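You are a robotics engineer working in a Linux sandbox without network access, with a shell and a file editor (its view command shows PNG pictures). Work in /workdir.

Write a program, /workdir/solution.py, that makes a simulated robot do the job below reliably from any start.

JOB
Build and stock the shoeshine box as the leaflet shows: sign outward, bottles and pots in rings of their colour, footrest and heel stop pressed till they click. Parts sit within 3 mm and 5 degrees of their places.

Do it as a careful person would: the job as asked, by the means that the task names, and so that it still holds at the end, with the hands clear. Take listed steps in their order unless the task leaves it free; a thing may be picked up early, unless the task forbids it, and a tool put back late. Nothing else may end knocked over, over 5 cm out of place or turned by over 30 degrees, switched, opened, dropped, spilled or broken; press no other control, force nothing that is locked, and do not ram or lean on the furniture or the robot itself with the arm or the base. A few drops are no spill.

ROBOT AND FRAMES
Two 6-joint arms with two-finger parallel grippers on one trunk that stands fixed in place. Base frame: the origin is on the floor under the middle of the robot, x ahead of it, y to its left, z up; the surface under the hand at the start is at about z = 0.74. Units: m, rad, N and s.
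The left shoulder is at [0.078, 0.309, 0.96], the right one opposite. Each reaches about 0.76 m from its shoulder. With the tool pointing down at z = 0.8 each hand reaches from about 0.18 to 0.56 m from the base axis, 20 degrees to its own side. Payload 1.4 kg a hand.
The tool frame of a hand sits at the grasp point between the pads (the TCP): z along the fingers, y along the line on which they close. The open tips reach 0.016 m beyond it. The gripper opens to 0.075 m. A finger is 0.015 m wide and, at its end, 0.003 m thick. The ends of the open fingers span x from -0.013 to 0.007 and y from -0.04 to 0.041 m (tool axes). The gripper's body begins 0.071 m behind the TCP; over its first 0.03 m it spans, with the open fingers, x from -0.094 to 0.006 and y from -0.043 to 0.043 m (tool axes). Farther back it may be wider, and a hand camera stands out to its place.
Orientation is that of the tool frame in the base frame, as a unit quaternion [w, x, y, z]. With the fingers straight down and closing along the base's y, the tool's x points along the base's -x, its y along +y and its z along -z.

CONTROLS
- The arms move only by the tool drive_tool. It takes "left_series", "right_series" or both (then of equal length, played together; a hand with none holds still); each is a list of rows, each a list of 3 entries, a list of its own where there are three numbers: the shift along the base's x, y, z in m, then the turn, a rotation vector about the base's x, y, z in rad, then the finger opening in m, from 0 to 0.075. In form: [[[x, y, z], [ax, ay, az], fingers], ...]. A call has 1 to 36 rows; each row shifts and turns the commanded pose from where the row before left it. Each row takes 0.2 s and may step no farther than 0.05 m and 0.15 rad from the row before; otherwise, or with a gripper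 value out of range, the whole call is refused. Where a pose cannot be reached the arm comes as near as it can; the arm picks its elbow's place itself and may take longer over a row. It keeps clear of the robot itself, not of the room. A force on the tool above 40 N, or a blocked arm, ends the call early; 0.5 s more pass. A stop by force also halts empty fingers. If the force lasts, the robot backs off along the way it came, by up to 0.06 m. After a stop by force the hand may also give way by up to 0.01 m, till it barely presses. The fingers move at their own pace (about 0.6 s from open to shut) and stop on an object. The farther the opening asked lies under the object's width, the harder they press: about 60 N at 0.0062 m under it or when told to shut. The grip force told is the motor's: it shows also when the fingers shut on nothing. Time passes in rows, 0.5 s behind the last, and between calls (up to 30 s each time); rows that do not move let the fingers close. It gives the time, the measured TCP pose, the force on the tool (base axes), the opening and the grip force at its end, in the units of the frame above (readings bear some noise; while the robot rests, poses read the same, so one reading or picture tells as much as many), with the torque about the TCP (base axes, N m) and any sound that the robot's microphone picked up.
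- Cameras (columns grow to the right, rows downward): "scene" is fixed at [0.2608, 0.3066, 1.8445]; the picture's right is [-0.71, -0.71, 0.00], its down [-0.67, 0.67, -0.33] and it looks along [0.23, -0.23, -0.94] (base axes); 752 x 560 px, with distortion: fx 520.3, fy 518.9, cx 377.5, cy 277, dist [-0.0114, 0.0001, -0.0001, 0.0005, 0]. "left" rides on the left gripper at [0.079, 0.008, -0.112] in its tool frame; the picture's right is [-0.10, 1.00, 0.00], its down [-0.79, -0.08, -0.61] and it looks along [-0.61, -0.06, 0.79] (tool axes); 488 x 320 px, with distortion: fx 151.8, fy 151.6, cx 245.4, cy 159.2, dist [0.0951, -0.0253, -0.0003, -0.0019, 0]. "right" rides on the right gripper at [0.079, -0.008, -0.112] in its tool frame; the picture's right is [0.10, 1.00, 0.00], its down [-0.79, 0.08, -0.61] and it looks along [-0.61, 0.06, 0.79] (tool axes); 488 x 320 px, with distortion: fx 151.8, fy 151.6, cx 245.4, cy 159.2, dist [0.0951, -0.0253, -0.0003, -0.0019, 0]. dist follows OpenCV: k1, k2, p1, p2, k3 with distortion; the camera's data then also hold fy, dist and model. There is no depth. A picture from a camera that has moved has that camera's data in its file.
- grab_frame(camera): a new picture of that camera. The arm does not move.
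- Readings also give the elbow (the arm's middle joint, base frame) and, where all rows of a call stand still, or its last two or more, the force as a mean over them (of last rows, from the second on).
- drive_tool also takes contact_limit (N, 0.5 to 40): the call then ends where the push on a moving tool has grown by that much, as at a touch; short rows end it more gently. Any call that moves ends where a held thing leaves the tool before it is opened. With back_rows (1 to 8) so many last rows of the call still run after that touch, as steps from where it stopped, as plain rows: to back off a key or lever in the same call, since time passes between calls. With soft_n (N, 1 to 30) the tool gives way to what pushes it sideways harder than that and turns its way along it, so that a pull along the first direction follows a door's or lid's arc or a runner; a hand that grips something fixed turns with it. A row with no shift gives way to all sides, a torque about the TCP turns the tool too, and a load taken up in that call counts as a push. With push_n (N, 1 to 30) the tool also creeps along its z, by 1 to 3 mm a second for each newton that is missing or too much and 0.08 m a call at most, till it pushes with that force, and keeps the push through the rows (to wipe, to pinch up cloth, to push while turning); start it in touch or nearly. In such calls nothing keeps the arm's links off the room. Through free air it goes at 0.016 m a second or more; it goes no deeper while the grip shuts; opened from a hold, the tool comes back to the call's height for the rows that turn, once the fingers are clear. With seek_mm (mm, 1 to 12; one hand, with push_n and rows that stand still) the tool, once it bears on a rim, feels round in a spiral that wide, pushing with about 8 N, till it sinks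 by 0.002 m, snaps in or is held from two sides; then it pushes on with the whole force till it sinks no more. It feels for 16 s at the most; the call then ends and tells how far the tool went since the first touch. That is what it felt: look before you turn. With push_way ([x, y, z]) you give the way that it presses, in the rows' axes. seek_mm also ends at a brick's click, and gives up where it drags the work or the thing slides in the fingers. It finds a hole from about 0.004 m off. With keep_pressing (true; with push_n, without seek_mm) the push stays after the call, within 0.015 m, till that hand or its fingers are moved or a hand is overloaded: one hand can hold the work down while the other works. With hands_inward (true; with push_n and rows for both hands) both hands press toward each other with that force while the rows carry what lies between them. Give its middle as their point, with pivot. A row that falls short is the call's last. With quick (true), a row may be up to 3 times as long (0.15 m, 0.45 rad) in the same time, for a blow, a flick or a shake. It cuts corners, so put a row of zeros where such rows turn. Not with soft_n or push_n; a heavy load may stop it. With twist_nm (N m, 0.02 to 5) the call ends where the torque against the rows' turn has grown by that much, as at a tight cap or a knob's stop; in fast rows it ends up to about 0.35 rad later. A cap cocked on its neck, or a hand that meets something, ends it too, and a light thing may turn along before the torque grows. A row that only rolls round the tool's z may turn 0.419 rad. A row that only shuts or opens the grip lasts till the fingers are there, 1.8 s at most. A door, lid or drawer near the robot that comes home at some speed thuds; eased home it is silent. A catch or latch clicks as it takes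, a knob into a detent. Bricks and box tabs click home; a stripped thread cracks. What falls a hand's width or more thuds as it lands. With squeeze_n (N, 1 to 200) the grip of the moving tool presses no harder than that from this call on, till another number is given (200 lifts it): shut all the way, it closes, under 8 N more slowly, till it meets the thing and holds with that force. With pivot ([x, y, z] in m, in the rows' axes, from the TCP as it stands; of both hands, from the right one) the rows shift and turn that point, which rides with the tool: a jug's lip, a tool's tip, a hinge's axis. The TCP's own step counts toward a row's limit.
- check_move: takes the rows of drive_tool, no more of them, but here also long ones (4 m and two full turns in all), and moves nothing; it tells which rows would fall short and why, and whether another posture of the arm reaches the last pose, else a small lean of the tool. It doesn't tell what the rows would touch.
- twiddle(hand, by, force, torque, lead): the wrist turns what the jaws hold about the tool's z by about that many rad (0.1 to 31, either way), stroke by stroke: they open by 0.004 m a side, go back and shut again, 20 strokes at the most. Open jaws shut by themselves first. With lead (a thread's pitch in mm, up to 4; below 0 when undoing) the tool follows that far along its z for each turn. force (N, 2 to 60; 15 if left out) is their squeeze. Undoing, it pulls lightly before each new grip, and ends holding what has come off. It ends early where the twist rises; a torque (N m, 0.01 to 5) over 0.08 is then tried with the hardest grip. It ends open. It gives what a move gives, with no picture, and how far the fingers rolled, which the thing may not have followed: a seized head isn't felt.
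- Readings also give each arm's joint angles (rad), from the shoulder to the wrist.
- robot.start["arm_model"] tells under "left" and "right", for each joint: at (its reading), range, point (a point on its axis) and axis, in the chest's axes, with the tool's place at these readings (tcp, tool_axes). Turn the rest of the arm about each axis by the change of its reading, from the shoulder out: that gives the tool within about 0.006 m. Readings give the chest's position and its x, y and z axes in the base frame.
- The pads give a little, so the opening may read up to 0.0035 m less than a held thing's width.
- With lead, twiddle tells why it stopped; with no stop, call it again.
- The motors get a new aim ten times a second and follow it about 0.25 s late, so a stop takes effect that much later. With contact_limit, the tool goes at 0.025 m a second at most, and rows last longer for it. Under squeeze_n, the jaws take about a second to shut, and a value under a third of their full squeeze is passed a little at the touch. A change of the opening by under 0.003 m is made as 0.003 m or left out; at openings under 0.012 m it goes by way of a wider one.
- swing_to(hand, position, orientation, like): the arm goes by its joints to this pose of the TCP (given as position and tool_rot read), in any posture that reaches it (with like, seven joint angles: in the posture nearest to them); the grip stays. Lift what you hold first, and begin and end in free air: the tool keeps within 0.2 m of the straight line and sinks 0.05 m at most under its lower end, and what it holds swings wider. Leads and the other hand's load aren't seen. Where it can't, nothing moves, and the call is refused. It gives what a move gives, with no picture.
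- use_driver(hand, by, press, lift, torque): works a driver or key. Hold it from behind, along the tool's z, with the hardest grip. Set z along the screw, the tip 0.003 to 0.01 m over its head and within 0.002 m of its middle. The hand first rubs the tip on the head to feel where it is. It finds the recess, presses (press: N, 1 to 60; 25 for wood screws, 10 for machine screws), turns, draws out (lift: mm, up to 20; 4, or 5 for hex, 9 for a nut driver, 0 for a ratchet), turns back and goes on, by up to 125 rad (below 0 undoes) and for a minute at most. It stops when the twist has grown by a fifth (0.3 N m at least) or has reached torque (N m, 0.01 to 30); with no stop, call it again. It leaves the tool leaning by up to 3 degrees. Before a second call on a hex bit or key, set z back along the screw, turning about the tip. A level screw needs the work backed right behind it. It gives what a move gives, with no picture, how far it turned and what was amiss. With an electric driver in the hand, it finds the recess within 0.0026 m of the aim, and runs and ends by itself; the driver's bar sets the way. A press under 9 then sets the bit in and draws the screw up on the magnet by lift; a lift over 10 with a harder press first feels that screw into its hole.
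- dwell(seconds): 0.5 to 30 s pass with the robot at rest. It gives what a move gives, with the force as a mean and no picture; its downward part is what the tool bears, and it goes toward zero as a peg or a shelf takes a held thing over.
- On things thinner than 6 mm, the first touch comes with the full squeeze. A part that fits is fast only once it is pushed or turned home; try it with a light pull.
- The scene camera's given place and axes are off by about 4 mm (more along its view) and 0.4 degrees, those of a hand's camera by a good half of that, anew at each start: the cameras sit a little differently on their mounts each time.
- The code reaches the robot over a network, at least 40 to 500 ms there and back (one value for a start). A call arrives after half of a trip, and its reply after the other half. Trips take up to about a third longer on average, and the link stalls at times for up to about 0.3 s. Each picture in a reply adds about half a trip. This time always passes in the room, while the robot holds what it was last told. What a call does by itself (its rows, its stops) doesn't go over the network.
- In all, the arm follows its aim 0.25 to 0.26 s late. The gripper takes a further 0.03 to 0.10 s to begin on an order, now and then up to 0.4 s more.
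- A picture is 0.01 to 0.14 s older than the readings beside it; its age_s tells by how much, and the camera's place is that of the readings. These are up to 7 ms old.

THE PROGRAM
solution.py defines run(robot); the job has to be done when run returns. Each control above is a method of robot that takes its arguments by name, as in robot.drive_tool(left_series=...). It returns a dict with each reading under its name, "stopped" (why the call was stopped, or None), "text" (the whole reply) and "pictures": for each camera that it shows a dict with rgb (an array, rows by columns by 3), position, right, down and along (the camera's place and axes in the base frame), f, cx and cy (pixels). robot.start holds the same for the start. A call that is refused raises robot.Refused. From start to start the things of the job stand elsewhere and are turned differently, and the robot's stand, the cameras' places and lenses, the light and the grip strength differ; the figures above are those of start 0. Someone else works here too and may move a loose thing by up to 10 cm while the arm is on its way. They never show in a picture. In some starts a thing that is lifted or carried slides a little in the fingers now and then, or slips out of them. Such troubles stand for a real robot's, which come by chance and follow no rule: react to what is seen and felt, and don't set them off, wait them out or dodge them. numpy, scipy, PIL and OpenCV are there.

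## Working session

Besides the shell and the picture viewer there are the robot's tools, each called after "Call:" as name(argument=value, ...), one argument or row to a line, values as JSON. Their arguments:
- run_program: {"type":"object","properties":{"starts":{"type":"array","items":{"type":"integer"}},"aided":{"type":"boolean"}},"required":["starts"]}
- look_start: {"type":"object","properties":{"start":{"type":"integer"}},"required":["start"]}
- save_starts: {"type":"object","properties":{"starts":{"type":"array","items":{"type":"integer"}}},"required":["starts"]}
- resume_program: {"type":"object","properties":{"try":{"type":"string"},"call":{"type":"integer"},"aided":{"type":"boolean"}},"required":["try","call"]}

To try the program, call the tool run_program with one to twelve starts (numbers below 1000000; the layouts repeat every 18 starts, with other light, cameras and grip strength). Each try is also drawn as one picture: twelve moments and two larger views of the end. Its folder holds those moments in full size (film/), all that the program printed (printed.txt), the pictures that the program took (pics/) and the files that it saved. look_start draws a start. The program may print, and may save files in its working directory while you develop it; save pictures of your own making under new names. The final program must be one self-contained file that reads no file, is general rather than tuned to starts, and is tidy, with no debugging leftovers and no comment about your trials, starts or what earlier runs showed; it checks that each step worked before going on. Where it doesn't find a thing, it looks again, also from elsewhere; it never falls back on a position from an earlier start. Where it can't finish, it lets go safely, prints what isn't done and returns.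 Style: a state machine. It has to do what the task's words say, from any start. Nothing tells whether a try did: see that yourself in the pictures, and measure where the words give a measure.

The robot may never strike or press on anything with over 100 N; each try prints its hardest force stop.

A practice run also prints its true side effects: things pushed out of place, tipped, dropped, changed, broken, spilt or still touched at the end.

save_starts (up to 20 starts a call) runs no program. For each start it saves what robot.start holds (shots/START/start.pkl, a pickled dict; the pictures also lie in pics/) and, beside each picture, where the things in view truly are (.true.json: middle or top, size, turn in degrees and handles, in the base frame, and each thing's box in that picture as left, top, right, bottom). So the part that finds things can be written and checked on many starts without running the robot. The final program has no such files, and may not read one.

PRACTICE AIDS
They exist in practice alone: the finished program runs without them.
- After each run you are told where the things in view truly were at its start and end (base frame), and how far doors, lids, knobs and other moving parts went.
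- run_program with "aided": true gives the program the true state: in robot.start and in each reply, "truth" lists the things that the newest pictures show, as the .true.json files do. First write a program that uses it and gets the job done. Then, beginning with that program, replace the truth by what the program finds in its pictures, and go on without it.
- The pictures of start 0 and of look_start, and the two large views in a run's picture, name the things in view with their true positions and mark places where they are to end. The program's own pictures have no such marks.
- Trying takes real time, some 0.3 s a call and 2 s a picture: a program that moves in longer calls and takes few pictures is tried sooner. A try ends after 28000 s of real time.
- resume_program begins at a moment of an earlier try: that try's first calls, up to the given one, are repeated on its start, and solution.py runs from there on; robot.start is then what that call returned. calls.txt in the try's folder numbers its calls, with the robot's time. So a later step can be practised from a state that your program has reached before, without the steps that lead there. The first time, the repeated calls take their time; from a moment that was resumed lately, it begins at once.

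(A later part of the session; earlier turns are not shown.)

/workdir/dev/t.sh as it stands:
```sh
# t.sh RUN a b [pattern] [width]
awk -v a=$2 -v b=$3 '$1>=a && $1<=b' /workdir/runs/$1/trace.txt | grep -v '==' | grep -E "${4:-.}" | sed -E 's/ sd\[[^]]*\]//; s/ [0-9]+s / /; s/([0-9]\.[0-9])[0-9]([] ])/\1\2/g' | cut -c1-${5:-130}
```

Call:
run_program(
  starts=[103,112,113,114,115,116,117,119],
  aided=true,
)

```text
start 103: the program ran to its end; ended at 1569 s after 846 calls; force stops 0; side effects: none; picture: runs/043_start103/film.png
truly, at the start (base frame, m): box frame middle [0.447, 0.016, 0.811], turned 89.0 degrees; sign panel middle [0.505, 0.335, 0.765], turned -90.0 degrees; long panel middle [0.585, 0.335, 0.765], turned -90.0 degrees; end panel middle [0.545, 0.41, 0.765], turned -90.0 degrees; end panel middle [0.545, 0.26, 0.765], turned -90.0 degrees; brown dye bottle middle [0.547, -0.266, 0.787], turned -89.0 degrees; black dye bottle middle [0.507, -0.16, 0.787], turned -57.0 degrees; white dye bottle middle [0.434, -0.31, 0.787], turned 112.0 degrees; round dauber middle [0.386, -0.158, 0.788], turned -81.0 degrees; round dauber middle [0.356, -0.327, 0.788], turned -80.0 degrees; black cream pot middle [0.59, -0.135, 0.777], turned -133.0 degrees; red cream pot middle [0.561, -0.395, 0.777], turned 177.0 degrees; brown cream pot middle [0.48, -0.247, 0.777], turned -33.0 degrees; well deck middle [0.355, 0.335, 0.76], turned -90.0 degrees; buffing brush middle [0.415, -0.458, 0.755], turned 60.0 degrees; pillar middle [0.361, -0.236, 0.775], turned -43.0 degrees
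truly, at the end (base frame, m): box frame middle [0.447, 0.017, 0.811], turned 90.0 degrees; long panel middle [0.377, 0.018, 0.773], turned -90.0 degrees; end panel middle [0.446, -0.101, 0.773], turned 180.0 degrees; end panel middle [0.447, 0.135, 0.773], turned -1.0 degrees; brown dye bottle middle [0.491, -0.066, 0.799], turned -69.0 degrees; black dye bottle middle [0.493, -0.019, 0.799], turned -46.0 degrees; white dye bottle middle [0.493, 0.026, 0.799], turned 80.0 degrees; round dauber middle [0.492, 0.069, 0.8], turned -29.0 degrees; round dauber middle [0.492, 0.108, 0.8], turned -57.0 degrees; black cream pot middle [0.402, -0.045, 0.789], turned -163.0 degrees; red cream pot middle [0.404, 0.018, 0.789], turned -146.0 degrees; brown cream pot middle [0.402, 0.078, 0.789], turned -8.0 degrees; well deck middle [0.447, 0.016, 0.798], turned 90.0 degrees; buffing brush middle [0.447, 0.016, 0.812], turned 89.0 degrees; pillar middle [0.447, -0.068, 0.837], turned -23.0 degrees; pillar middle [0.448, 0.101, 0.837], turned 159.0 degrees
The box is built and stocked.
calls 846 real 1917 cpu 282

start 112: the program ran to its end; ended at 1682 s after 836 calls; force stops 0; side effects: none; picture: runs/043_start112/film.png
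truly, at the start (base frame, m): box frame middle [0.495, 0.078, 0.811], turned -95.0 degrees; sign panel middle [0.505, 0.385, 0.765], turned -90.0 degrees; long panel middle [0.585, 0.385, 0.765], turned -90.0 degrees; end panel middle [0.545, 0.46, 0.765], turned -90.0 degrees; end panel middle [0.545, 0.31, 0.765], turned -90.0 degrees; brown dye bottle middle [0.338, -0.212, 0.787], turned 97.0 degrees; black dye bottle middle [0.322, -0.267, 0.787], turned -154.0 degrees; white dye bottle middle [0.281, -0.167, 0.787], turned 153.0 degrees; round dauber middle [0.584, -0.357, 0.788], turned -3.0 degrees; round dauber middle [0.387, -0.228, 0.788], turned -110.0 degrees; black cream pot middle [0.602, -0.201, 0.777], turned -130.0 degrees; red cream pot middle [0.503, -0.124, 0.777], turned 114.0 degrees; brown cream pot middle [0.53, -0.4, 0.777], turned 173.0 degrees; well deck middle [0.355, 0.385, 0.76], turned -90.0 degrees; buffing brush middle [0.418, -0.345, 0.755], turned -6.0 degrees; pillar middle [0.635, 0.244, 0.775], turned -20.0 degrees
truly, at the end (base frame, m): box frame middle [0.495, 0.078, 0.811], turned -95.0 degrees; sign panel middle [0.425, 0.084, 0.773], turned -95.0 degrees; end panel middle [0.485, -0.039, 0.773], turned 175.0 degrees; end panel middle [0.505, 0.195, 0.773], turned 175.0 degrees; brown dye bottle middle [0.454, 0.163, 0.799], turned 145.0 degrees; black dye bottle middle [0.451, 0.117, 0.799], turned -98.0 degrees; white dye bottle middle [0.448, 0.071, 0.799], turned 130.0 degrees; round dauber middle [0.44, -0.01, 0.8], turned 89.0 degrees; round dauber middle [0.443, 0.027, 0.8], turned -47.0 degrees; black cream pot middle [0.543, 0.135, 0.789], turned -101.0 degrees; red cream pot middle [0.537, 0.073, 0.789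], turned 138.0 degrees; brown cream pot middle [0.534, 0.012, 0.789], turned -162.0 degrees; well deck middle [0.494, 0.078, 0.798], turned -95.0 degrees; buffing brush middle [0.495, 0.077, 0.812], turned 85.0 degrees; pillar middle [0.502, 0.162, 0.837], turned -54.0 degrees; pillar middle [0.488, -0.007, 0.837], turned 83.0 degrees
Not done: heel stop (the heel stop is out of reach).
calls 836 real 1981 cpu 394

start 113: the program ran to its end; ended at 1613 s after 720 calls; force stops 0; side effects: none; picture: runs/043_start113/film.png
truly, at the start (base frame, m): box frame middle [0.486, 0.185, 0.811], turned -84.0 degrees; sign panel middle [0.555, 0.485, 0.765], turned -90.0 degrees; long panel middle [0.635, 0.485, 0.765], turned -90.0 degrees; end panel middle [0.595, 0.56, 0.765], turned -90.0 degrees; end panel middle [0.595, 0.41, 0.765], turned -90.0 degrees; brown dye bottle middle [0.488, -0.174, 0.787], turned -83.0 degrees; black dye bottle middle [0.629, 0.023, 0.787], turned 47.0 degrees; white dye bottle middle [0.577, 0.007, 0.787], turned 90.0 degrees; round dauber middle [0.379, -0.026, 0.788], turned 107.0 degrees; round dauber middle [0.505, 0.006, 0.788], turned -64.0 degrees; black cream pot middle [0.652, -0.249, 0.777], turned 15.0 degrees; red cream pot middle [0.425, -0.172, 0.777], turned 134.0 degrees; brown cream pot middle [0.419, -0.244, 0.777], turned 156.0 degrees; well deck middle [0.405, 0.485, 0.76], turned -90.0 degrees; buffing brush middle [0.524, -0.109, 0.755], turned -8.0 degrees; pillar middle [0.316, -0.006, 0.775], turned -107.0 degrees
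truly, at the end (base frame, m): box frame middle [0.486, 0.185, 0.811], turned -84.0 degrees; sign panel middle [0.416, 0.179, 0.773], turned -84.0 degrees; end panel middle [0.498, 0.068, 0.773], turned -174.0 degrees; brown dye bottle middle [0.431, 0.263, 0.799], turned -63.0 degrees; black dye bottle middle [0.437, 0.217, 0.799], turned 69.0 degrees; white dye bottle middle [0.441, 0.172, 0.799], turned 128.0 degrees; round dauber middle [0.445, 0.128, 0.8], turned 141.0 degrees; round dauber middle [0.449, 0.091, 0.8], turned -86.0 degrees; black cream pot middle [0.523, 0.253, 0.789], turned 73.0 degrees; red cream pot middle [0.529, 0.19, 0.789], turned -167.0 degrees; brown cream pot middle [0.535, 0.128, 0.789], turned 130.0 degrees; well deck middle [0.486, 0.186, 0.798], turned -84.0 degrees; buffing brush middle [0.485, 0.186, 0.812], turned -85.0 degrees; pillar middle [0.477, 0.27, 0.837], turned -101.0 degrees; pillar middle [0.494, 0.101, 0.837], turned 95.0 degrees; footrest middle [0.486, 0.184, 0.881], turned -84.0 degrees
The box is built and stocked.
calls 720 real 1865 cpu 257

start 114: the program ran to its end; ended at 1374 s after 691 calls; force stops 0; side effects: none; picture: runs/043_start114/film.png
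truly, at the start (base frame, m): box frame middle [0.447, 0.137, 0.811], turned -89.0 degrees; sign panel middle [0.505, 0.435, 0.765], turned -90.0 degrees; long panel middle [0.585, 0.435, 0.765], turned -90.0 degrees; end panel middle [0.545, 0.51, 0.765], turned -90.0 degrees; end panel middle [0.545, 0.36, 0.765], turned -90.0 degrees; brown dye bottle middle [0.317, -0.144, 0.787], turned -80.0 degrees; black dye bottle middle [0.451, -0.329, 0.787], turned -51.0 degrees; white dye bottle middle [0.45, -0.188, 0.787], turned -10.0 degrees; round dauber middle [0.53, -0.065, 0.788], turned 33.0 degrees; round dauber middle [0.636, -0.176, 0.788], turned 82.0 degrees; black cream pot middle [0.55, -0.319, 0.777], turned 178.0 degrees; red cream pot middle [0.585, 0.094, 0.777], turned -11.0 degrees; brown cream pot middle [0.633, -0.029, 0.777], turned -7.0 degrees; well deck middle [0.355, 0.435, 0.76], turned -90.0 degrees; buffing brush middle [0.334, -0.281, 0.755], turned -164.0 degrees; pillar middle [0.286, -0.051, 0.775], turned -20.0 degrees
truly, at the end (base frame, m): box frame middle [0.447, 0.137, 0.811], turned -89.0 degrees; sign panel middle [0.377, 0.137, 0.773], turned -89.0 degrees; end panel middle [0.448, 0.02, 0.773], turned -179.0 degrees; brown dye bottle middle [0.399, 0.218, 0.799], turned 4.0 degrees; black dye bottle middle [0.401, 0.172, 0.799], turned 33.0 degrees; white dye bottle middle [0.401, 0.126, 0.799], turned 14.0 degrees; round dauber middle [0.401, 0.082, 0.8], turned 49.0 degrees; round dauber middle [0.4, 0.044, 0.8], turned 72.0 degrees; black cream pot middle [0.488, 0.199, 0.789], turned -124.0 degrees; red cream pot middle [0.491, 0.138, 0.789], turned 9.0 degrees; brown cream pot middle [0.491, 0.076, 0.789],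 turned -79.0 degrees; well deck middle [0.446, 0.137, 0.798], turned -89.0 degrees; buffing brush middle [0.446, 0.137, 0.812], turned -91.0 degrees; pillar middle [0.445, 0.222, 0.837], turned 36.0 degrees; pillar middle [0.447, 0.052, 0.837], turned -92.0 degrees; footrest middle [0.447, 0.136, 0.881], turned -90.0 degrees
The box is built and stocked.
calls 691 real 1632 cpu 221

start 115: the program ran to its end; ended at 1563 s after 807 calls; force stops 0; side effects: none; picture: runs/043_start115/film.png
truly, at the start (base frame, m): box frame middle [0.435, 0.195, 0.811], turned -87.0 degrees; sign panel middle [0.505, 0.485, 0.765], turned -90.0 degrees; long panel middle [0.585, 0.485, 0.765], turned -90.0 degrees; end panel middle [0.545, 0.56, 0.765], turned -90.0 degrees; end panel middle [0.545, 0.41, 0.765], turned -90.0 degrees; brown dye bottle middle [0.327, -0.08, 0.787], turned 159.0 degrees; black dye bottle middle [0.589, -0.285, 0.787], turned 41.0 degrees; white dye bottle middle [0.606, -0.018, 0.787], turned 103.0 degrees; round dauber middle [0.419, -0.075, 0.788], turned 132.0 degrees; round dauber middle [0.345, -0.158, 0.788], turned -170.0 degrees; black cream pot middle [0.604, 0.086, 0.777], turned 6.0 degrees; red cream pot middle [0.36, -0.012, 0.777], turned 87.0 degrees; brown cream pot middle [0.249, -0.119, 0.777], turned 84.0 degrees; well deck middle [0.355, 0.485, 0.76], turned -90.0 degrees; buffing brush middle [0.441, -0.208, 0.755], turned 129.0 degrees; pillar middle [0.623, 0.211, 0.775], turned 132.0 degrees
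truly, at the end (base frame, m): box frame middle [0.435, 0.195, 0.811], turned -87.0 degrees; sign panel middle [0.364, 0.192, 0.773], turned -87.0 degrees; end panel middle [0.44, 0.078, 0.773], turned -178.0 degrees; end panel middle [0.429, 0.313, 0.773], turned 3.0 degrees; brown dye bottle middle [0.386, 0.276, 0.799], turned -132.0 degrees; black dye bottle middle [0.387, 0.23, 0.799], turned 129.0 degrees; white dye bottle middle [0.389, 0.185, 0.799], turned 151.0 degrees; round dauber middle [0.39, 0.141, 0.8], turned 147.0 degrees; round dauber middle [0.391, 0.102, 0.8], turned 176.0 degrees; black cream pot middle [0.476, 0.26, 0.789], turned 31.0 degrees; red cream pot middle [0.478, 0.198, 0.789], turned 163.0 degrees; brown cream pot middle [0.481, 0.135, 0.789], turned 141.0 degrees; well deck middle [0.434, 0.196, 0.798], turned -88.0 degrees; buffing brush middle [0.434, 0.196, 0.812], turned 91.0 degrees; pillar middle [0.431, 0.281, 0.837], turned -177.0 degrees; pillar middle [0.438, 0.111, 0.837], turned 158.0 degrees
The box is built and stocked.
calls 807 real 1972 cpu 275

start 116: the program ran to its end; ended at 1417 s after 709 calls; force stops 0; side effects: none; picture: runs/043_start116/film.png
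truly, at the start (base frame, m): box frame middle [0.44, 0.074, 0.811], turned -172.0 degrees; sign panel middle [0.455, 0.335, 0.765], turned -90.0 degrees; long panel middle [0.535, 0.335, 0.765], turned -90.0 degrees; end panel middle [0.495, 0.41, 0.765], turned -90.0 degrees; end panel middle [0.495, 0.26, 0.765], turned -90.0 degrees; brown dye bottle middle [0.432, -0.35, 0.787], turned 45.0 degrees; black dye bottle middle [0.291, -0.152, 0.787], turned -91.0 degrees; white dye bottle middle [0.33, -0.06, 0.787], turned 82.0 degrees; round dauber middle [0.301, -0.217, 0.788], turned 0.0 degrees; round dauber middle [0.593, -0.354, 0.788], turned 50.0 degrees; black cream pot middle [0.389, -0.198, 0.777], turned 129.0 degrees; red cream pot middle [0.627, -0.265, 0.777], turned -115.0 degrees; brown cream pot middle [0.38, -0.436, 0.777], turned 39.0 degrees; well deck middle [0.305, 0.335, 0.76], turned -90.0 degrees; buffing brush middle [0.289, -0.376, 0.755], turned 81.0 degrees; pillar middle [0.492, -0.215, 0.775], turned 179.0 degrees
truly, at the end (base frame, m): box frame middle [0.442, 0.07, 0.811], turned -171.0 degrees; long panel middle [0.453, 0.001, 0.773], turned -171.0 degrees; end panel middle [0.325, 0.052, 0.773], turned 99.0 degrees; brown dye bottle middle [0.516, 0.128, 0.799], turned 55.0 degrees; black dye bottle middle [0.469, 0.122, 0.799], turned -15.0 degrees; white dye bottle middle [0.424, 0.114, 0.799], turned 147.0 degrees; round dauber middle [0.381, 0.106, 0.8], turned 16.0 degrees; round dauber middle [0.343, 0.099, 0.8], turned 84.0 degrees; black cream pot middle [0.51, 0.036, 0.789], turned 171.0 degrees; red cream pot middle [0.448, 0.027, 0.789], turned -90.0 degrees; brown cream pot middle [0.387, 0.016, 0.789],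 turned 30.0 degrees; well deck middle [0.442, 0.07, 0.798], turned -171.0 degrees; buffing brush middle [0.442, 0.07, 0.812], turned -171.0 degrees; pillar middle [0.358, 0.056, 0.837], turned -147.0 degrees; pillar middle [0.526, 0.084, 0.837], turned -177.0 degrees; footrest middle [0.441, 0.07, 0.881], turned -171.0 degrees
The box is built and stocked.
calls 709 real 1749 cpu 218

start 117: the program ran to its end; ended at 1556 s after 875 calls; force stops 0; side effects: none; picture: runs/043_start117/film.png
truly, at the start (base frame, m): box frame middle [0.454, 0.083, 0.811], turned 83.0 degrees; sign panel middle [0.455, 0.385, 0.765], turned -90.0 degrees; long panel middle [0.535, 0.385, 0.765], turned -90.0 degrees; end panel middle [0.495, 0.46, 0.765], turned -90.0 degrees; end panel middle [0.495, 0.31, 0.765], turned -90.0 degrees; brown dye bottle middle [0.323, -0.22, 0.787], turned 14.0 degrees; black dye bottle middle [0.258, -0.157, 0.787], turned 37.0 degrees; white dye bottle middle [0.3, -0.084, 0.787], turned 146.0 degrees; round dauber middle [0.228, -0.061, 0.788], turned -116.0 degrees; round dauber middle [0.502, -0.311, 0.788], turned 59.0 degrees; black cream pot middle [0.384, -0.28, 0.777], turned -113.0 degrees; red cream pot middle [0.469, -0.115, 0.777], turned 27.0 degrees; brown cream pot middle [0.676, -0.339, 0.777], turned 32.0 degrees; well deck middle [0.305, 0.385, 0.76], turned -90.0 degrees; buffing brush middle [0.306, -0.398, 0.755], turned -42.0 degrees; pillar middle [0.626, -0.214, 0.775], turned -80.0 degrees
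truly, at the end (base frame, m): box frame middle [0.454, 0.083, 0.811], turned 82.0 degrees; long panel middle [0.385, 0.092, 0.773], turned 82.0 degrees; end panel middle [0.438, -0.033, 0.773], turned 172.0 degrees; brown dye bottle middle [0.488, -0.004, 0.799], turned 8.0 degrees; black dye bottle middle [0.493, 0.042, 0.799], turned 91.0 degrees; white dye bottle middle [0.5, 0.087, 0.799], turned -168.0 degrees; round dauber middle [0.505, 0.131, 0.8], turned -75.0 degrees; round dauber middle [0.51, 0.168, 0.8], turned 42.0 degrees; black cream pot middle [0.401, 0.026, 0.789], turned 8.0 degrees; red cream pot middle [0.41, 0.088, 0.789], turned 64.0 degrees; brown cream pot middle [0.418, 0.15, 0.789], turned 83.0 degrees; well deck middle [0.453, 0.083, 0.798], turned 82.0 degrees; buffing brush middle [0.454, 0.082, 0.812], turned 83.0 degrees; pillar middle [0.466, 0.167, 0.837], turned -46.0 degrees; pillar middle [0.443, -0.001, 0.837], turned -86.0 degrees; footrest middle [0.454, 0.084, 0.881], turned 83.0 degrees
The box is built and stocked.
calls 875 real 1976 cpu 253

start 119: the program ran to its end; ended at 1579 s after 908 calls; force stops 0; side effects: none; picture: runs/043_start119/film.png
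truly, at the start (base frame, m): box frame middle [0.521, 0.035, 0.811], turned -99.0 degrees; sign panel middle [0.505, 0.335, 0.765], turned -90.0 degrees; long panel middle [0.585, 0.335, 0.765], turned -90.0 degrees; end panel middle [0.545, 0.41, 0.765], turned -90.0 degrees; end panel middle [0.545, 0.26, 0.765], turned -90.0 degrees; brown dye bottle middle [0.28, -0.183, 0.787], turned -94.0 degrees; black dye bottle middle [0.291, -0.266, 0.787], turned 93.0 degrees; white dye bottle middle [0.627, -0.28, 0.787], turned 169.0 degrees; round dauber middle [0.362, 0.056, 0.788], turned 115.0 degrees; round dauber middle [0.376, -0.246, 0.788], turned -154.0 degrees; black cream pot middle [0.609, -0.157, 0.777], turned -124.0 degrees; red cream pot middle [0.737, -0.292, 0.777], turned 98.0 degrees; brown cream pot middle [0.35, -0.128, 0.777], turned 17.0 degrees; well deck middle [0.355, 0.335, 0.76], turned -90.0 degrees; buffing brush middle [0.312, -0.436, 0.755], turned -59.0 degrees; pillar middle [0.436, -0.198, 0.775], turned 60.0 degrees
truly, at the end (base frame, m): box frame middle [0.52, 0.035, 0.811], turned -99.0 degrees; sign panel middle [0.451, 0.047, 0.773], turned -99.0 degrees; end panel middle [0.501, -0.081, 0.773], turned 171.0 degrees; brown dye bottle middle [0.486, 0.124, 0.799], turned -46.0 degrees; black dye bottle middle [0.479, 0.078, 0.799], turned 131.0 degrees; white dye bottle middle [0.473, 0.032, 0.799], turned -126.0 degrees; round dauber middle [0.465, -0.011, 0.8], turned 99.0 degrees; round dauber middle [0.459, -0.049, 0.8], turned -172.0 degrees; black cream pot middle [0.572, 0.089, 0.789], turned -79.0 degrees; red cream pot middle [0.563, 0.029, 0.789], turned 69.0 degrees; brown cream pot middle [0.552, -0.033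, 0.789], turned 0.0 degrees; well deck middle [0.52, 0.036, 0.798], turned -99.0 degrees; buffing brush middle [0.52, 0.033, 0.812], turned 81.0 degrees; pillar middle [0.534, 0.12, 0.837], turned 60.0 degrees; pillar middle [0.506, -0.048, 0.837], turned 23.0 degrees; footrest middle [0.52, 0.034, 0.881], turned -99.0 degrees
The box is built and stocked.
calls 908 real 1912 cpu 273
```

```bash
cd /workdir; cp /tmp/final_043.py solution.py; cp -r src /tmp/src_043; cd dev; export OMP_NUM_THREADS=1 OPENBLAS_NUM_THREADS=1; python sm.py -s 043 | sed 's/<[0-9]* head pan[^>]*> *//g; s/<[0-9]* note centre \(\[[^]]*\]\)[^>]*>/\1/g' | cut -c1-260; python br.py brush 043 | cut -c1-12,71-
```

```text
## 043_start103 844 1559s The box is built and stocked. | calls 846 real 1917 cpu 282
24 heel stop: Lrelay(13,159d) s2 s0 
263 red pot: R(0,20d) aa e-3 W aaaa e0 a e7 s28 s1 s0 c1.6/0 
415 white bottle: R(1,30d) <423 row 8 (right hand): the held thing left the tool; the comman> FIND@426 
427 white bottle: R(1,40d) <435 row 8 (right hand): the held thing left the tool; the comman> FIND@438 
445 white bottle: Rrelay(11,100d) s4 s1 
584 brush: R(3,20d) W aa e5 s-1 [0.1 1.3 1.7] [-0.0 -0.4 -5.2] s3 a e5 s-1 [-0.1 0.5 1.6] c2.0/0 
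636 pillar 1: R(1,20d) aa e-0 W aa e-0 a e-0 aa e7 s59 s21 s5 s1 c1.8/0 
733 footrest: Rrelay(10,-10d) s3 s0 
754 footrest: L(0,20d) W aaaaa e8 s2 P14 P22! c2.0/0 
802 heel stop: L(2,55d) W aaaa e7 s2 P14 P22! c1.1/3 W W FINISH@844
## 043_start112 836 1682s Not done: heel stop (the heel stop is out of reach). | calls 836 real 1981 cpu 394
<22 survey ['deck'] 0.99> W 
544 brush: R(3,30d) W aaaaa e3 s1 [1.28 -1.32 -0.39] [0.59 -0.70 -0.49] [-0.01 -0.43 -0.61] c1.5/1 
656 footrest: L(1,20d) W aaaa e7 s2 P14 P22! c0.9/0 
690 heel stop: R(2,55d) W aaa e2 a <715 the heel stop is far off its way> SET_ASIDE@717 FIND@719 
727 heel stop: Rrelay(14,159d) FIND@730 
733 heel stop: Rrelay(14,169d) <740 the fingers missed the heel stop> 
741 heel stop: Rrelay(15,159d) FIND@744 FIND@767 FIND@790 FIND@813 FINISH@836
## 043_start113 718 1602s The box is built and stocked. | calls 720 real 1865 cpu 257
24 heel stop: Lrelay(15,120d) s3 s2 
303 black pot: Rrelay(11,30d) s3 s1 
557 brush: L(8,50d) W aa e4 s0 [0.86 -0.09 0.42] [0.14 -0.32 -0.02] c1.5/2 
645 footrest: L(2,20d) W aaa e5 s3 P14 P22! c1.0/0 
678 heel stop: L(4,65d) W aa e8 s2 P14 P22! c1.0/2 W W FINISH@718
## 043_start114 690 1365s The box is built and stocked. | calls 691 real 1632 cpu 221
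483 brush: R(4,40d) W aa e6 s-2 [0.9 0.7 1.9] [-0.80 -0.44 -0.87] [-1.1 -1.7 -2.7] [-0.2 -0.0 -2.6] c1.2/2 
574 footrest: L(1,10d) W aa e7 s3 P14 P22! c0.8/0 
602 heel stop: Rrelay(11,-70d) s3 s0 
619 heel stop: L(2,-35d) FIND@623 
624 heel stop: Rrelay(11,-90d) s4 s1 
643 heel stop: R(2,55d) W aaa e2 aa e8 s2 P14 P22! c0.2/1 W W FINISH@690
## 043_start115 805 1553s The box is built and stocked. | calls 807 real 1972 cpu 275
550 brush: L(4,30d) W aaa e5 s-2 [1.8 0.5 1.7] [0.85 -1.14 0.98] [0.56 -0.33 -0.25] c1.7/2 
683 footrest: L(1,-0d) W aaaaa e8 s2 P14 P22! c2.0/1 
727 heel stop: Rrelay(11,110d) s5 s2 
748 heel stop: L(2,-45d) W aa e8 s1 P14 P22 W c1.3/1 
782 heel stop: L(1,-0d) P14 P22 P30! W c0.8/2 W W FINISH@805
## 043_start116 708 1412s The box is built and stocked. | calls 709 real 1749 cpu 218
497 brush: R(2,20d) W aa e5 s-1 [-0.30 -0.32 1.13] c1.4/0 
587 footrest: R(1,30d) W aaa e6 s4 P14 P22! c0.8/0 
617 heel stop: Rrelay(11,-95d) s3 s1 
635 heel stop: R(2,55d) W aaaaa e1 aa e5 s2 P14 P22 c1.0/3 
687 heel stop: L(1,20d) P14 P22 P30! c2.3/8 W W FINISH@708
## 043_start117 874 1552s The box is built and stocked. | calls 875 real 1976 cpu 253
476 dauber 2: R(4,50d) W aaa e5 s34 s38 s30 s22 s15 s11 s8 s8 s8 s8 SET_ASIDE@540 s3 s4 s3 
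554 dauber 2: Rrelay(12,60d) s-0 s-0 
625 brush: R(6,30d) W aaaaa e5 s-1 [-0.23 0.31 1.43] c1.3/1 
725 footrest: L(2,-0d) W aaaaa e4 s4 P14 P22! c0.8/0 
769 heel stop: Rrelay(11,-95d) s0 
786 heel stop: L(2,-35d) W aaaaa e2 aaa e2 aa e4 s3 P14 P22 c1.9/2 
848 heel stop: R(1,25d) P14 P22 P30! c0.8/4 W W FINISH@874
## 043_start119 907 1571s The box is built and stocked. | calls 908 real 1912 cpu 273
70 long panel: Lrelay(26,30d) s0 s-0 
90 long panel: Rrelay(12,-0d) s4 s-1 
162 end panel 2: Lrelay(13,-0d) s3 s1 
257 deck: L(4,35d) W aaaaa e-1 aaaaa e-3 aaaaa e-0 aaaaa e-4 aaaaa e6 s69 s26 s2 s3 s2 s2 s1 c0.6/0 
696 brush: R(2,30d) W aaaaa e5 s-1 [-0.49 0.06 1.29] c1.6/0 
801 footrest: R(2,40d) W aaa e7 s2 P14 P22 P30! c1.1/0 
834 heel stop: Rrelay(11,90d) s3 s1 
852 heel stop: R(1,55d) W aaaaa e0 aaa e7 s1 P14 P22 P30! c0.4/1 W W FINISH@907
043_start103rel ( 0.9  0.3) (-1.0 -0.0) end ( 0.0 -0.1) vs deck (-0.9 -0.3) true (-1.0 -0.0)
043_start112rel ( 0.4  0.0) ( 1.0  0.1) end ( 0.4 -0.1) vs deck ( 0.2  0.4) true ( 1.0  0.1)
043_start113rel (-0.2 -1.1) (-1.1 -0.9) end (-0.5 -0.9) vs deck (-0.6 -0.4) true (-1.1 -0.9)
043_start114rel ( 0.5 -0.6) (-0.0 -1.0) end ( 0.5 -0.5) vs deck (-0.2 -0.3) true (-0.0 -1.0)
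043_start115rel ( 0.4  0.1) (-2.0 -1.0) end ( 0.1  0.0) vs deck (-0.7  0.2) true (-1.9 -1.0)
043_start116rel ( 0.0  0.0) ( 0.0  0.0) end ( 0.4  0.2) vs deck ( 0.1 -0.3) true ( 0.0  0.0)
043_start117rel (-0.7  0.8) (-2.0 -0.3) end (-1.3  0.3) vs deck (-0.9 -0.6) true (-1.5 -0.2)
043_start119rel ( 0.1  0.5) ( 1.0  0.2) end ( 0.5  0.7) vs deck ( 0.3  0.7) true ( 1.3  0.2)
```

```bash
cd /workdir/dev; export OMP_NUM_THREADS=1 OPENBLAS_NUM_THREADS=1; ./t.sh 043_start112 688 770 . 170 | grep -v "head pan" | head -90; head -5 hs.py | cut -c1-250; head -5 ov.py | cut -c1-250
```

```text
690 check [0.1 -0.2 -0.8] [-0.0 -0.1 -0.0] fit 0.98
690 hop right True 1.9 heel stop [-10.9 0.0 25.6] 55.00
696 grasp off [-0.3 0.5 0.7] [0.1 0.1 0.3]
697 gap 37.4 40.00
698 carry cost 1.06
701    view right heel stop 0.47/0.04/1.00
701 watch left heel stop [-0.5 -0.1 0.5 -1.0 0.8 0.7] 1.41
703    view left rack moved 0.81/0.88/0.38, heel stop moved 0.60/0.81/0.17
703 align [-3.5 0.4 -7.7] [0.0 -0.9 0.2] 6.7 fit 0.60
706    view right heel stop 0.40/0.04/0.97
706 align [0.2 2.0 1.4] [-0.3 -0.7 0.4] 3.5 fit 0.40
709    view right heel stop 0.44/0.04/1.00
709 align [-0.0 -0.0 0.0] [0.0 0.6 -0.0] 0.6 fit 0.44
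711    view left heel stop moved 0.78/0.79/0.15
712    view right heel stop 0.38/0.05/0.94
712 entered 1.9 fit 0.38
715    view right heel stop 0.60/0.03/0.97
715 align [1.1 -2.6 2.8] [-13.3 0.5 0.1] 18.0 fit 0.60
715 mishap the heel stop is far off its way
717 carry cost inf
727 found heel stop [0.7 0.7] [0.6 -0.2 0.7] 0.00
727 hop right False 13.9 heel stop [-10.2 -8.5 12.0] 158.88
730    view right heel stop 0.25/0.67/1.00
731    view right heel stop 0.41/0.72/1.00
733 hop right False 14.4 heel stop [-8.5 -10.2 12.0] 168.88
738    view right block moved 0.79/0.98/0.22, heel stop 0.36/0.90/1.00
738 grasp off [-0.1 0.2 1.4] [-0.2 -0.2 -0.0]
739 gap 0.0 24.00
740 mishap the fingers missed the heel stop
741 hop right False 14.9 heel stop [-10.2 -8.5 12.0] 158.88
744    view right heel stop 0.39/0.62/0.98
745    view right heel stop 0.36/0.66/1.00
751    view right heel stop 0.24/0.35/0.99
753    view right heel stop 0.00/0.00/1.00
757    view right heel stop 0.31/0.06/0.85
763    view left heel stop 0.00/0.00/0.96
767 found heel stop [0.6 0.5] [0.8 -0.2 0.7] 0.00
# hs.py run a b names...: calls with hand readings and true places
from u import *
run,a,b=sys.argv[1],int(sys.argv[2]),int(sys.argv[3]); n=0
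for k,kw,e in rlog(run):
    if k in('start','belief','op','trace'): continue
# usage: ov.py run k focus n1 n2 ...   (focus: thing name or '-' for whole picture; 'raw:' prefix for no overlay)
import sys; from u import *; import sol as S
run,k,focus=sys.argv[1],float(sys.argv[2]),sys.argv[3]; L=load(run); C=cat(S); ims=[]
raw=focus.startswith('raw:'); focus=focus.replace('raw:','')
for n in map(int,sys.argv[4:]):
```

```bash
cd /workdir/dev; export OMP_NUM_THREADS=1 OPENBLAS_NUM_THREADS=1; cat ov.py | sed -n 5,30p | cut -c1-220; python ov.py 043_start112 2 "heel stop" 696 698 701 703 708 711 712 714 715 720 721 724 730 738 744 745; python hs.py 043_start112 696 722 "heel stop" | cut -c1-200
```

```text
for n in map(int,sys.argv[4:]):
    v,b,rep=bview(S,L,n); box=None
    if focus!='-':
        px=v.project(S.apply(b['things'][focus],C[focus].shape.corners)); lo=np.clip(px.min(0)-22,0,v.size); hi=np.clip(px.max(0)+22,0,v.size); box=(*lo,*hi)
    im=cv2.resize(v.rgb.astype(np.uint8),None,fx=k,fy=k,interpolation=cv2.INTER_CUBIC)
    B=[(C[m].shape.solids,P) for m,P in b['things'].items()]
    for m,P in b['things'].items():
        if raw: break
        sh=C[m].shape; o=S.Outline(sh,v.eye(P)); o.keep(v.shows(o.point,sh,P,[x for x in B if x[1] is not P]))
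        for u in v.project(S.apply(P,o.point)):
            x,y=np.rint((u+.5)*k-.5).astype(int)
            if 0<=y<im.shape[0] and 0<=x<im.shape[1]: im[y:y+1+(k>2.5),x:x+1+(k>2.5)]=(255,255,0) if m==focus else (0,255,0)
    if box is not None:
        x0,y0,x1,y1=(np.array(box)*k).astype(int); im=im[y0:y1,x0:x1]
    im=np.ascontiguousarray(im[::-1,::-1] if v.size[1]==320 else im); cv2.putText(im,str(n),(2,12),0,.45,(255,0,255),1); ims.append(im)
w=max(i.shape[1] for i in ims); M=tile(ims,max(1,min(len(ims),1500//w))); wr('ov',M); print(M.shape)
696 r 
697 drive r 1 [ 373.3 -145.8  762.5] [-0.6, 0.2, -0.3]
698 r 
699 drive r 36 [488.4  77.4 952.5] [-6.4, -3.4, -1.8]
700 drive r 9 [497.8 110.5 935.3] [-5.0, -2.7, -1.2]
701 r 
702 drive l 20 [ 395.8  205.9 1009.6] [-0.1, 0.7, 0.2]
703 l 
704 drive r 12 [494.2 110.6 928.9] [1.5, 1.3, -0.1]
705 l 
706 r 
707 drive r 7 [494.4 112.  929.9] [-3.6, -3.6, -1.6]
708 l 
709 r 
710 drive r 8 [494.5 112.  917.4] [-3.1, -2.6, -1.1]
711 l 
712 r 
713 drive r 7 [494.5 111.5 923.5] [1.2, 1.7, -2.0]
714 l 
715 r 
716 dwell r 0 [494.5 111.5 923.7] [0.4, 0.9, -1.4]
717 drive r 1 [494.9 111.2 923.6] [1.0, 0.5, -1.0]
718 drive r 6 [495.1 111.  922.2] [-3.2, -2.1, -1.0]
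719 drive r 3 [494.9 111.4 922.5] [-3.3, -1.0, -0.8]
720 r 
721 l 
722 s heel  [498 118 894] y-97 t0Traceback (most recent call last):
  File "/workdir/dev/ov.py", line 8, in <module>
    px=v.project(S.apply(b['things'][focus],C[focus].shape.corners)); lo=np.clip(px.min(0)-22,0,v.size); hi=np.clip(px.max(0)+22,0,v.size); box=(*lo,*hi)
                         ~~~~~~~~~~~^^^^^^^
KeyError: 'heel stop'
```

View /workdir/v/ov.png

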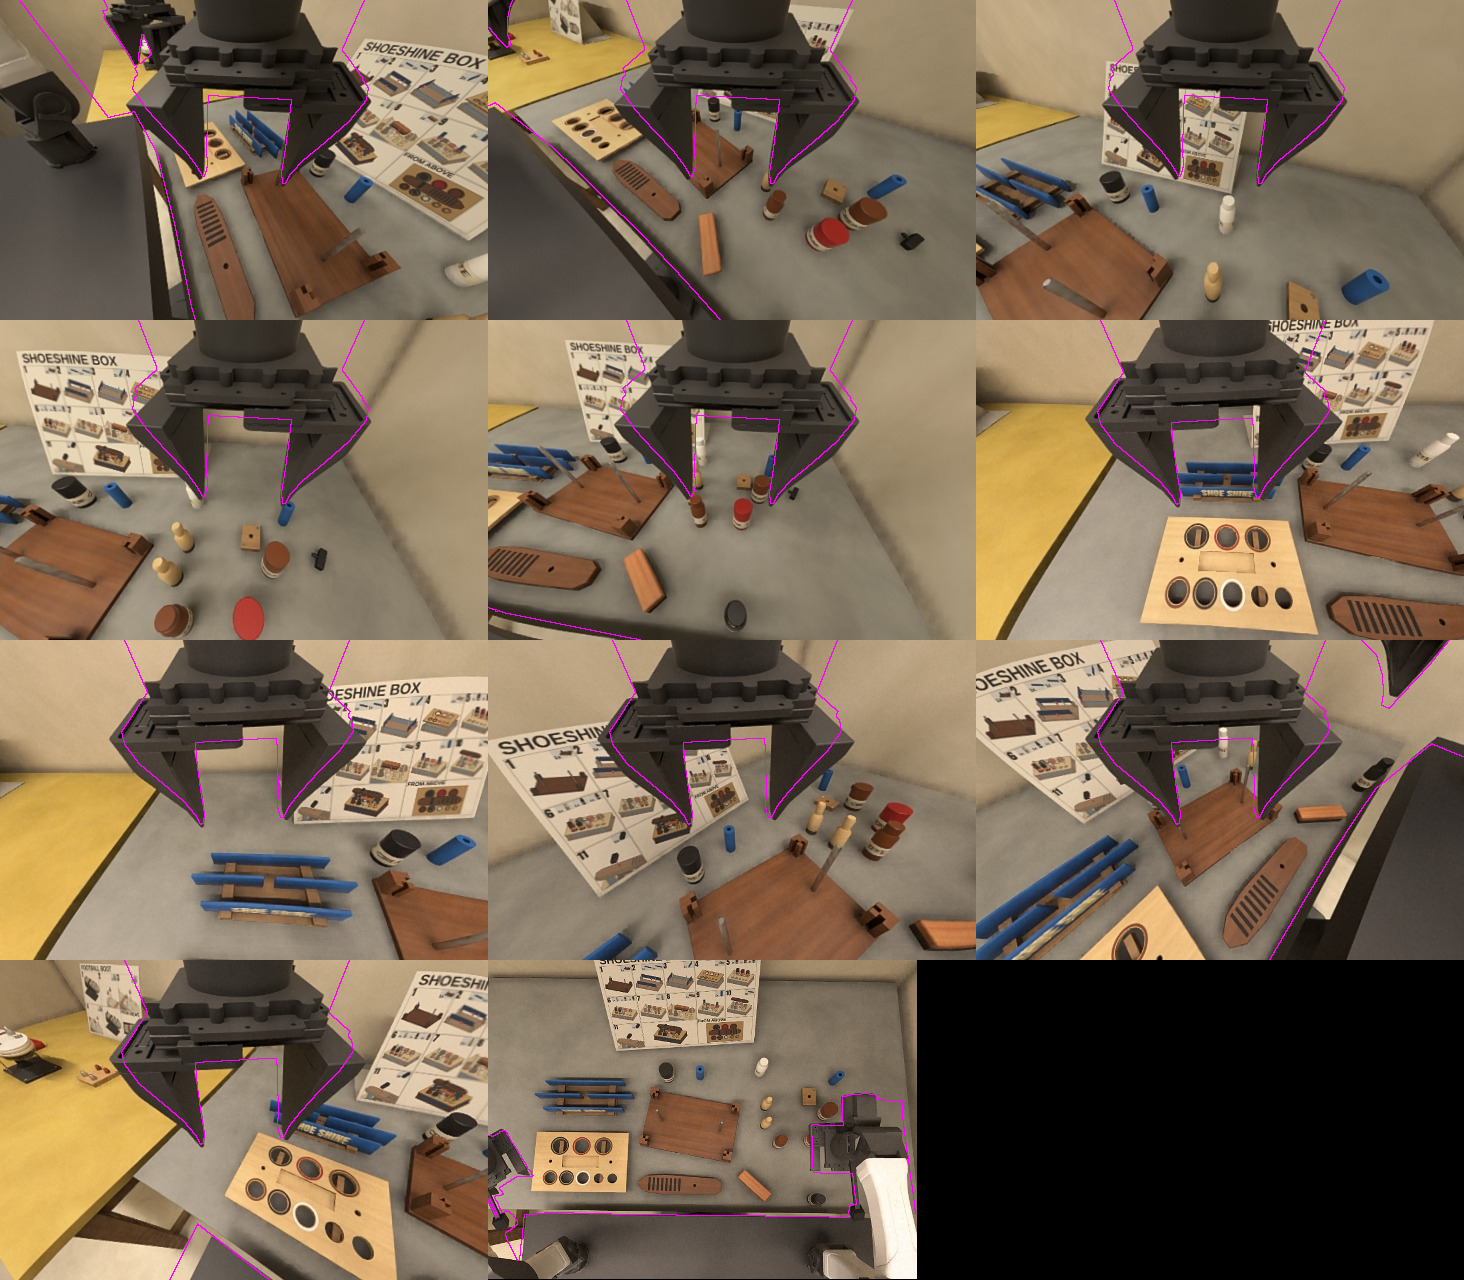

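```bash
cd /workdir/dev; export OMP_NUM_THREADS=1 OPENBLAS_NUM_THREADS=1; sed -i "s/px=v.project(S.apply(b\['things'\]\[focus\],/PP=b['things'][focus] if focus in b['things'] else PP; px=v.project(S.apply(PP,/" ov.py; python ov.py 043_start112 3 "heel stop" 696 698 701 703 706 708 711 712 714 715 720 721 724 730 738 744; ./t.sh 034_start74 704 748 . 150 | head -40
```

```text
704 hop right True 1.8 heel stop [-10.9 0.0 25.6] 55.00
710 grasp off [-0.1 -0.2 -0.3] [0.0 0.2 -0.1]
711 gap 37.2 40.00
712 carry cost 1.03
715 watch left heel stop [-0.3 -0.3 0.7 -1.0 0.6 0.6] 1.43
717 align [2.5 0.6 -6.5] [0.2 -1.1 0.2] 6.3 fit 0.79
719    view left heel stop moved 0.74/0.51/0.12
720    view right heel stop 0.56/0.04/1.00
720 align [-3.2 -7.0 -3.6] [-12.1 0.4 -0.5] 20.0 fit 0.56
720 mishap the heel stop is far off its way
722 carry cost inf
747 found heel stop [0.7 0.6] [0.4 0.1 0.8] 1.00
747 hop left True 1.7 heel stop [-5.6 0.0 30.1] -25.00Traceback (most recent call last):
  File "/workdir/dev/ov.py", line 6, in <module>
    v,b,rep=bview(S,L,n); box=None
            ~~~~~^^^^^^^
  File "/workdir/dev/u.py", line 92, in bview
    kw,rep=[(e[1],e[2]) for e in L if e[0]=='grab_frame' and e[2]['n']==n][0]
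           ~~~~~~~~~~~~~~~~~~~~~~~~~~~~~~~~~~~~~~~~~~~~~~~~~~~~~~~~~~~~~~~^^^
IndexError: list index out of range
```

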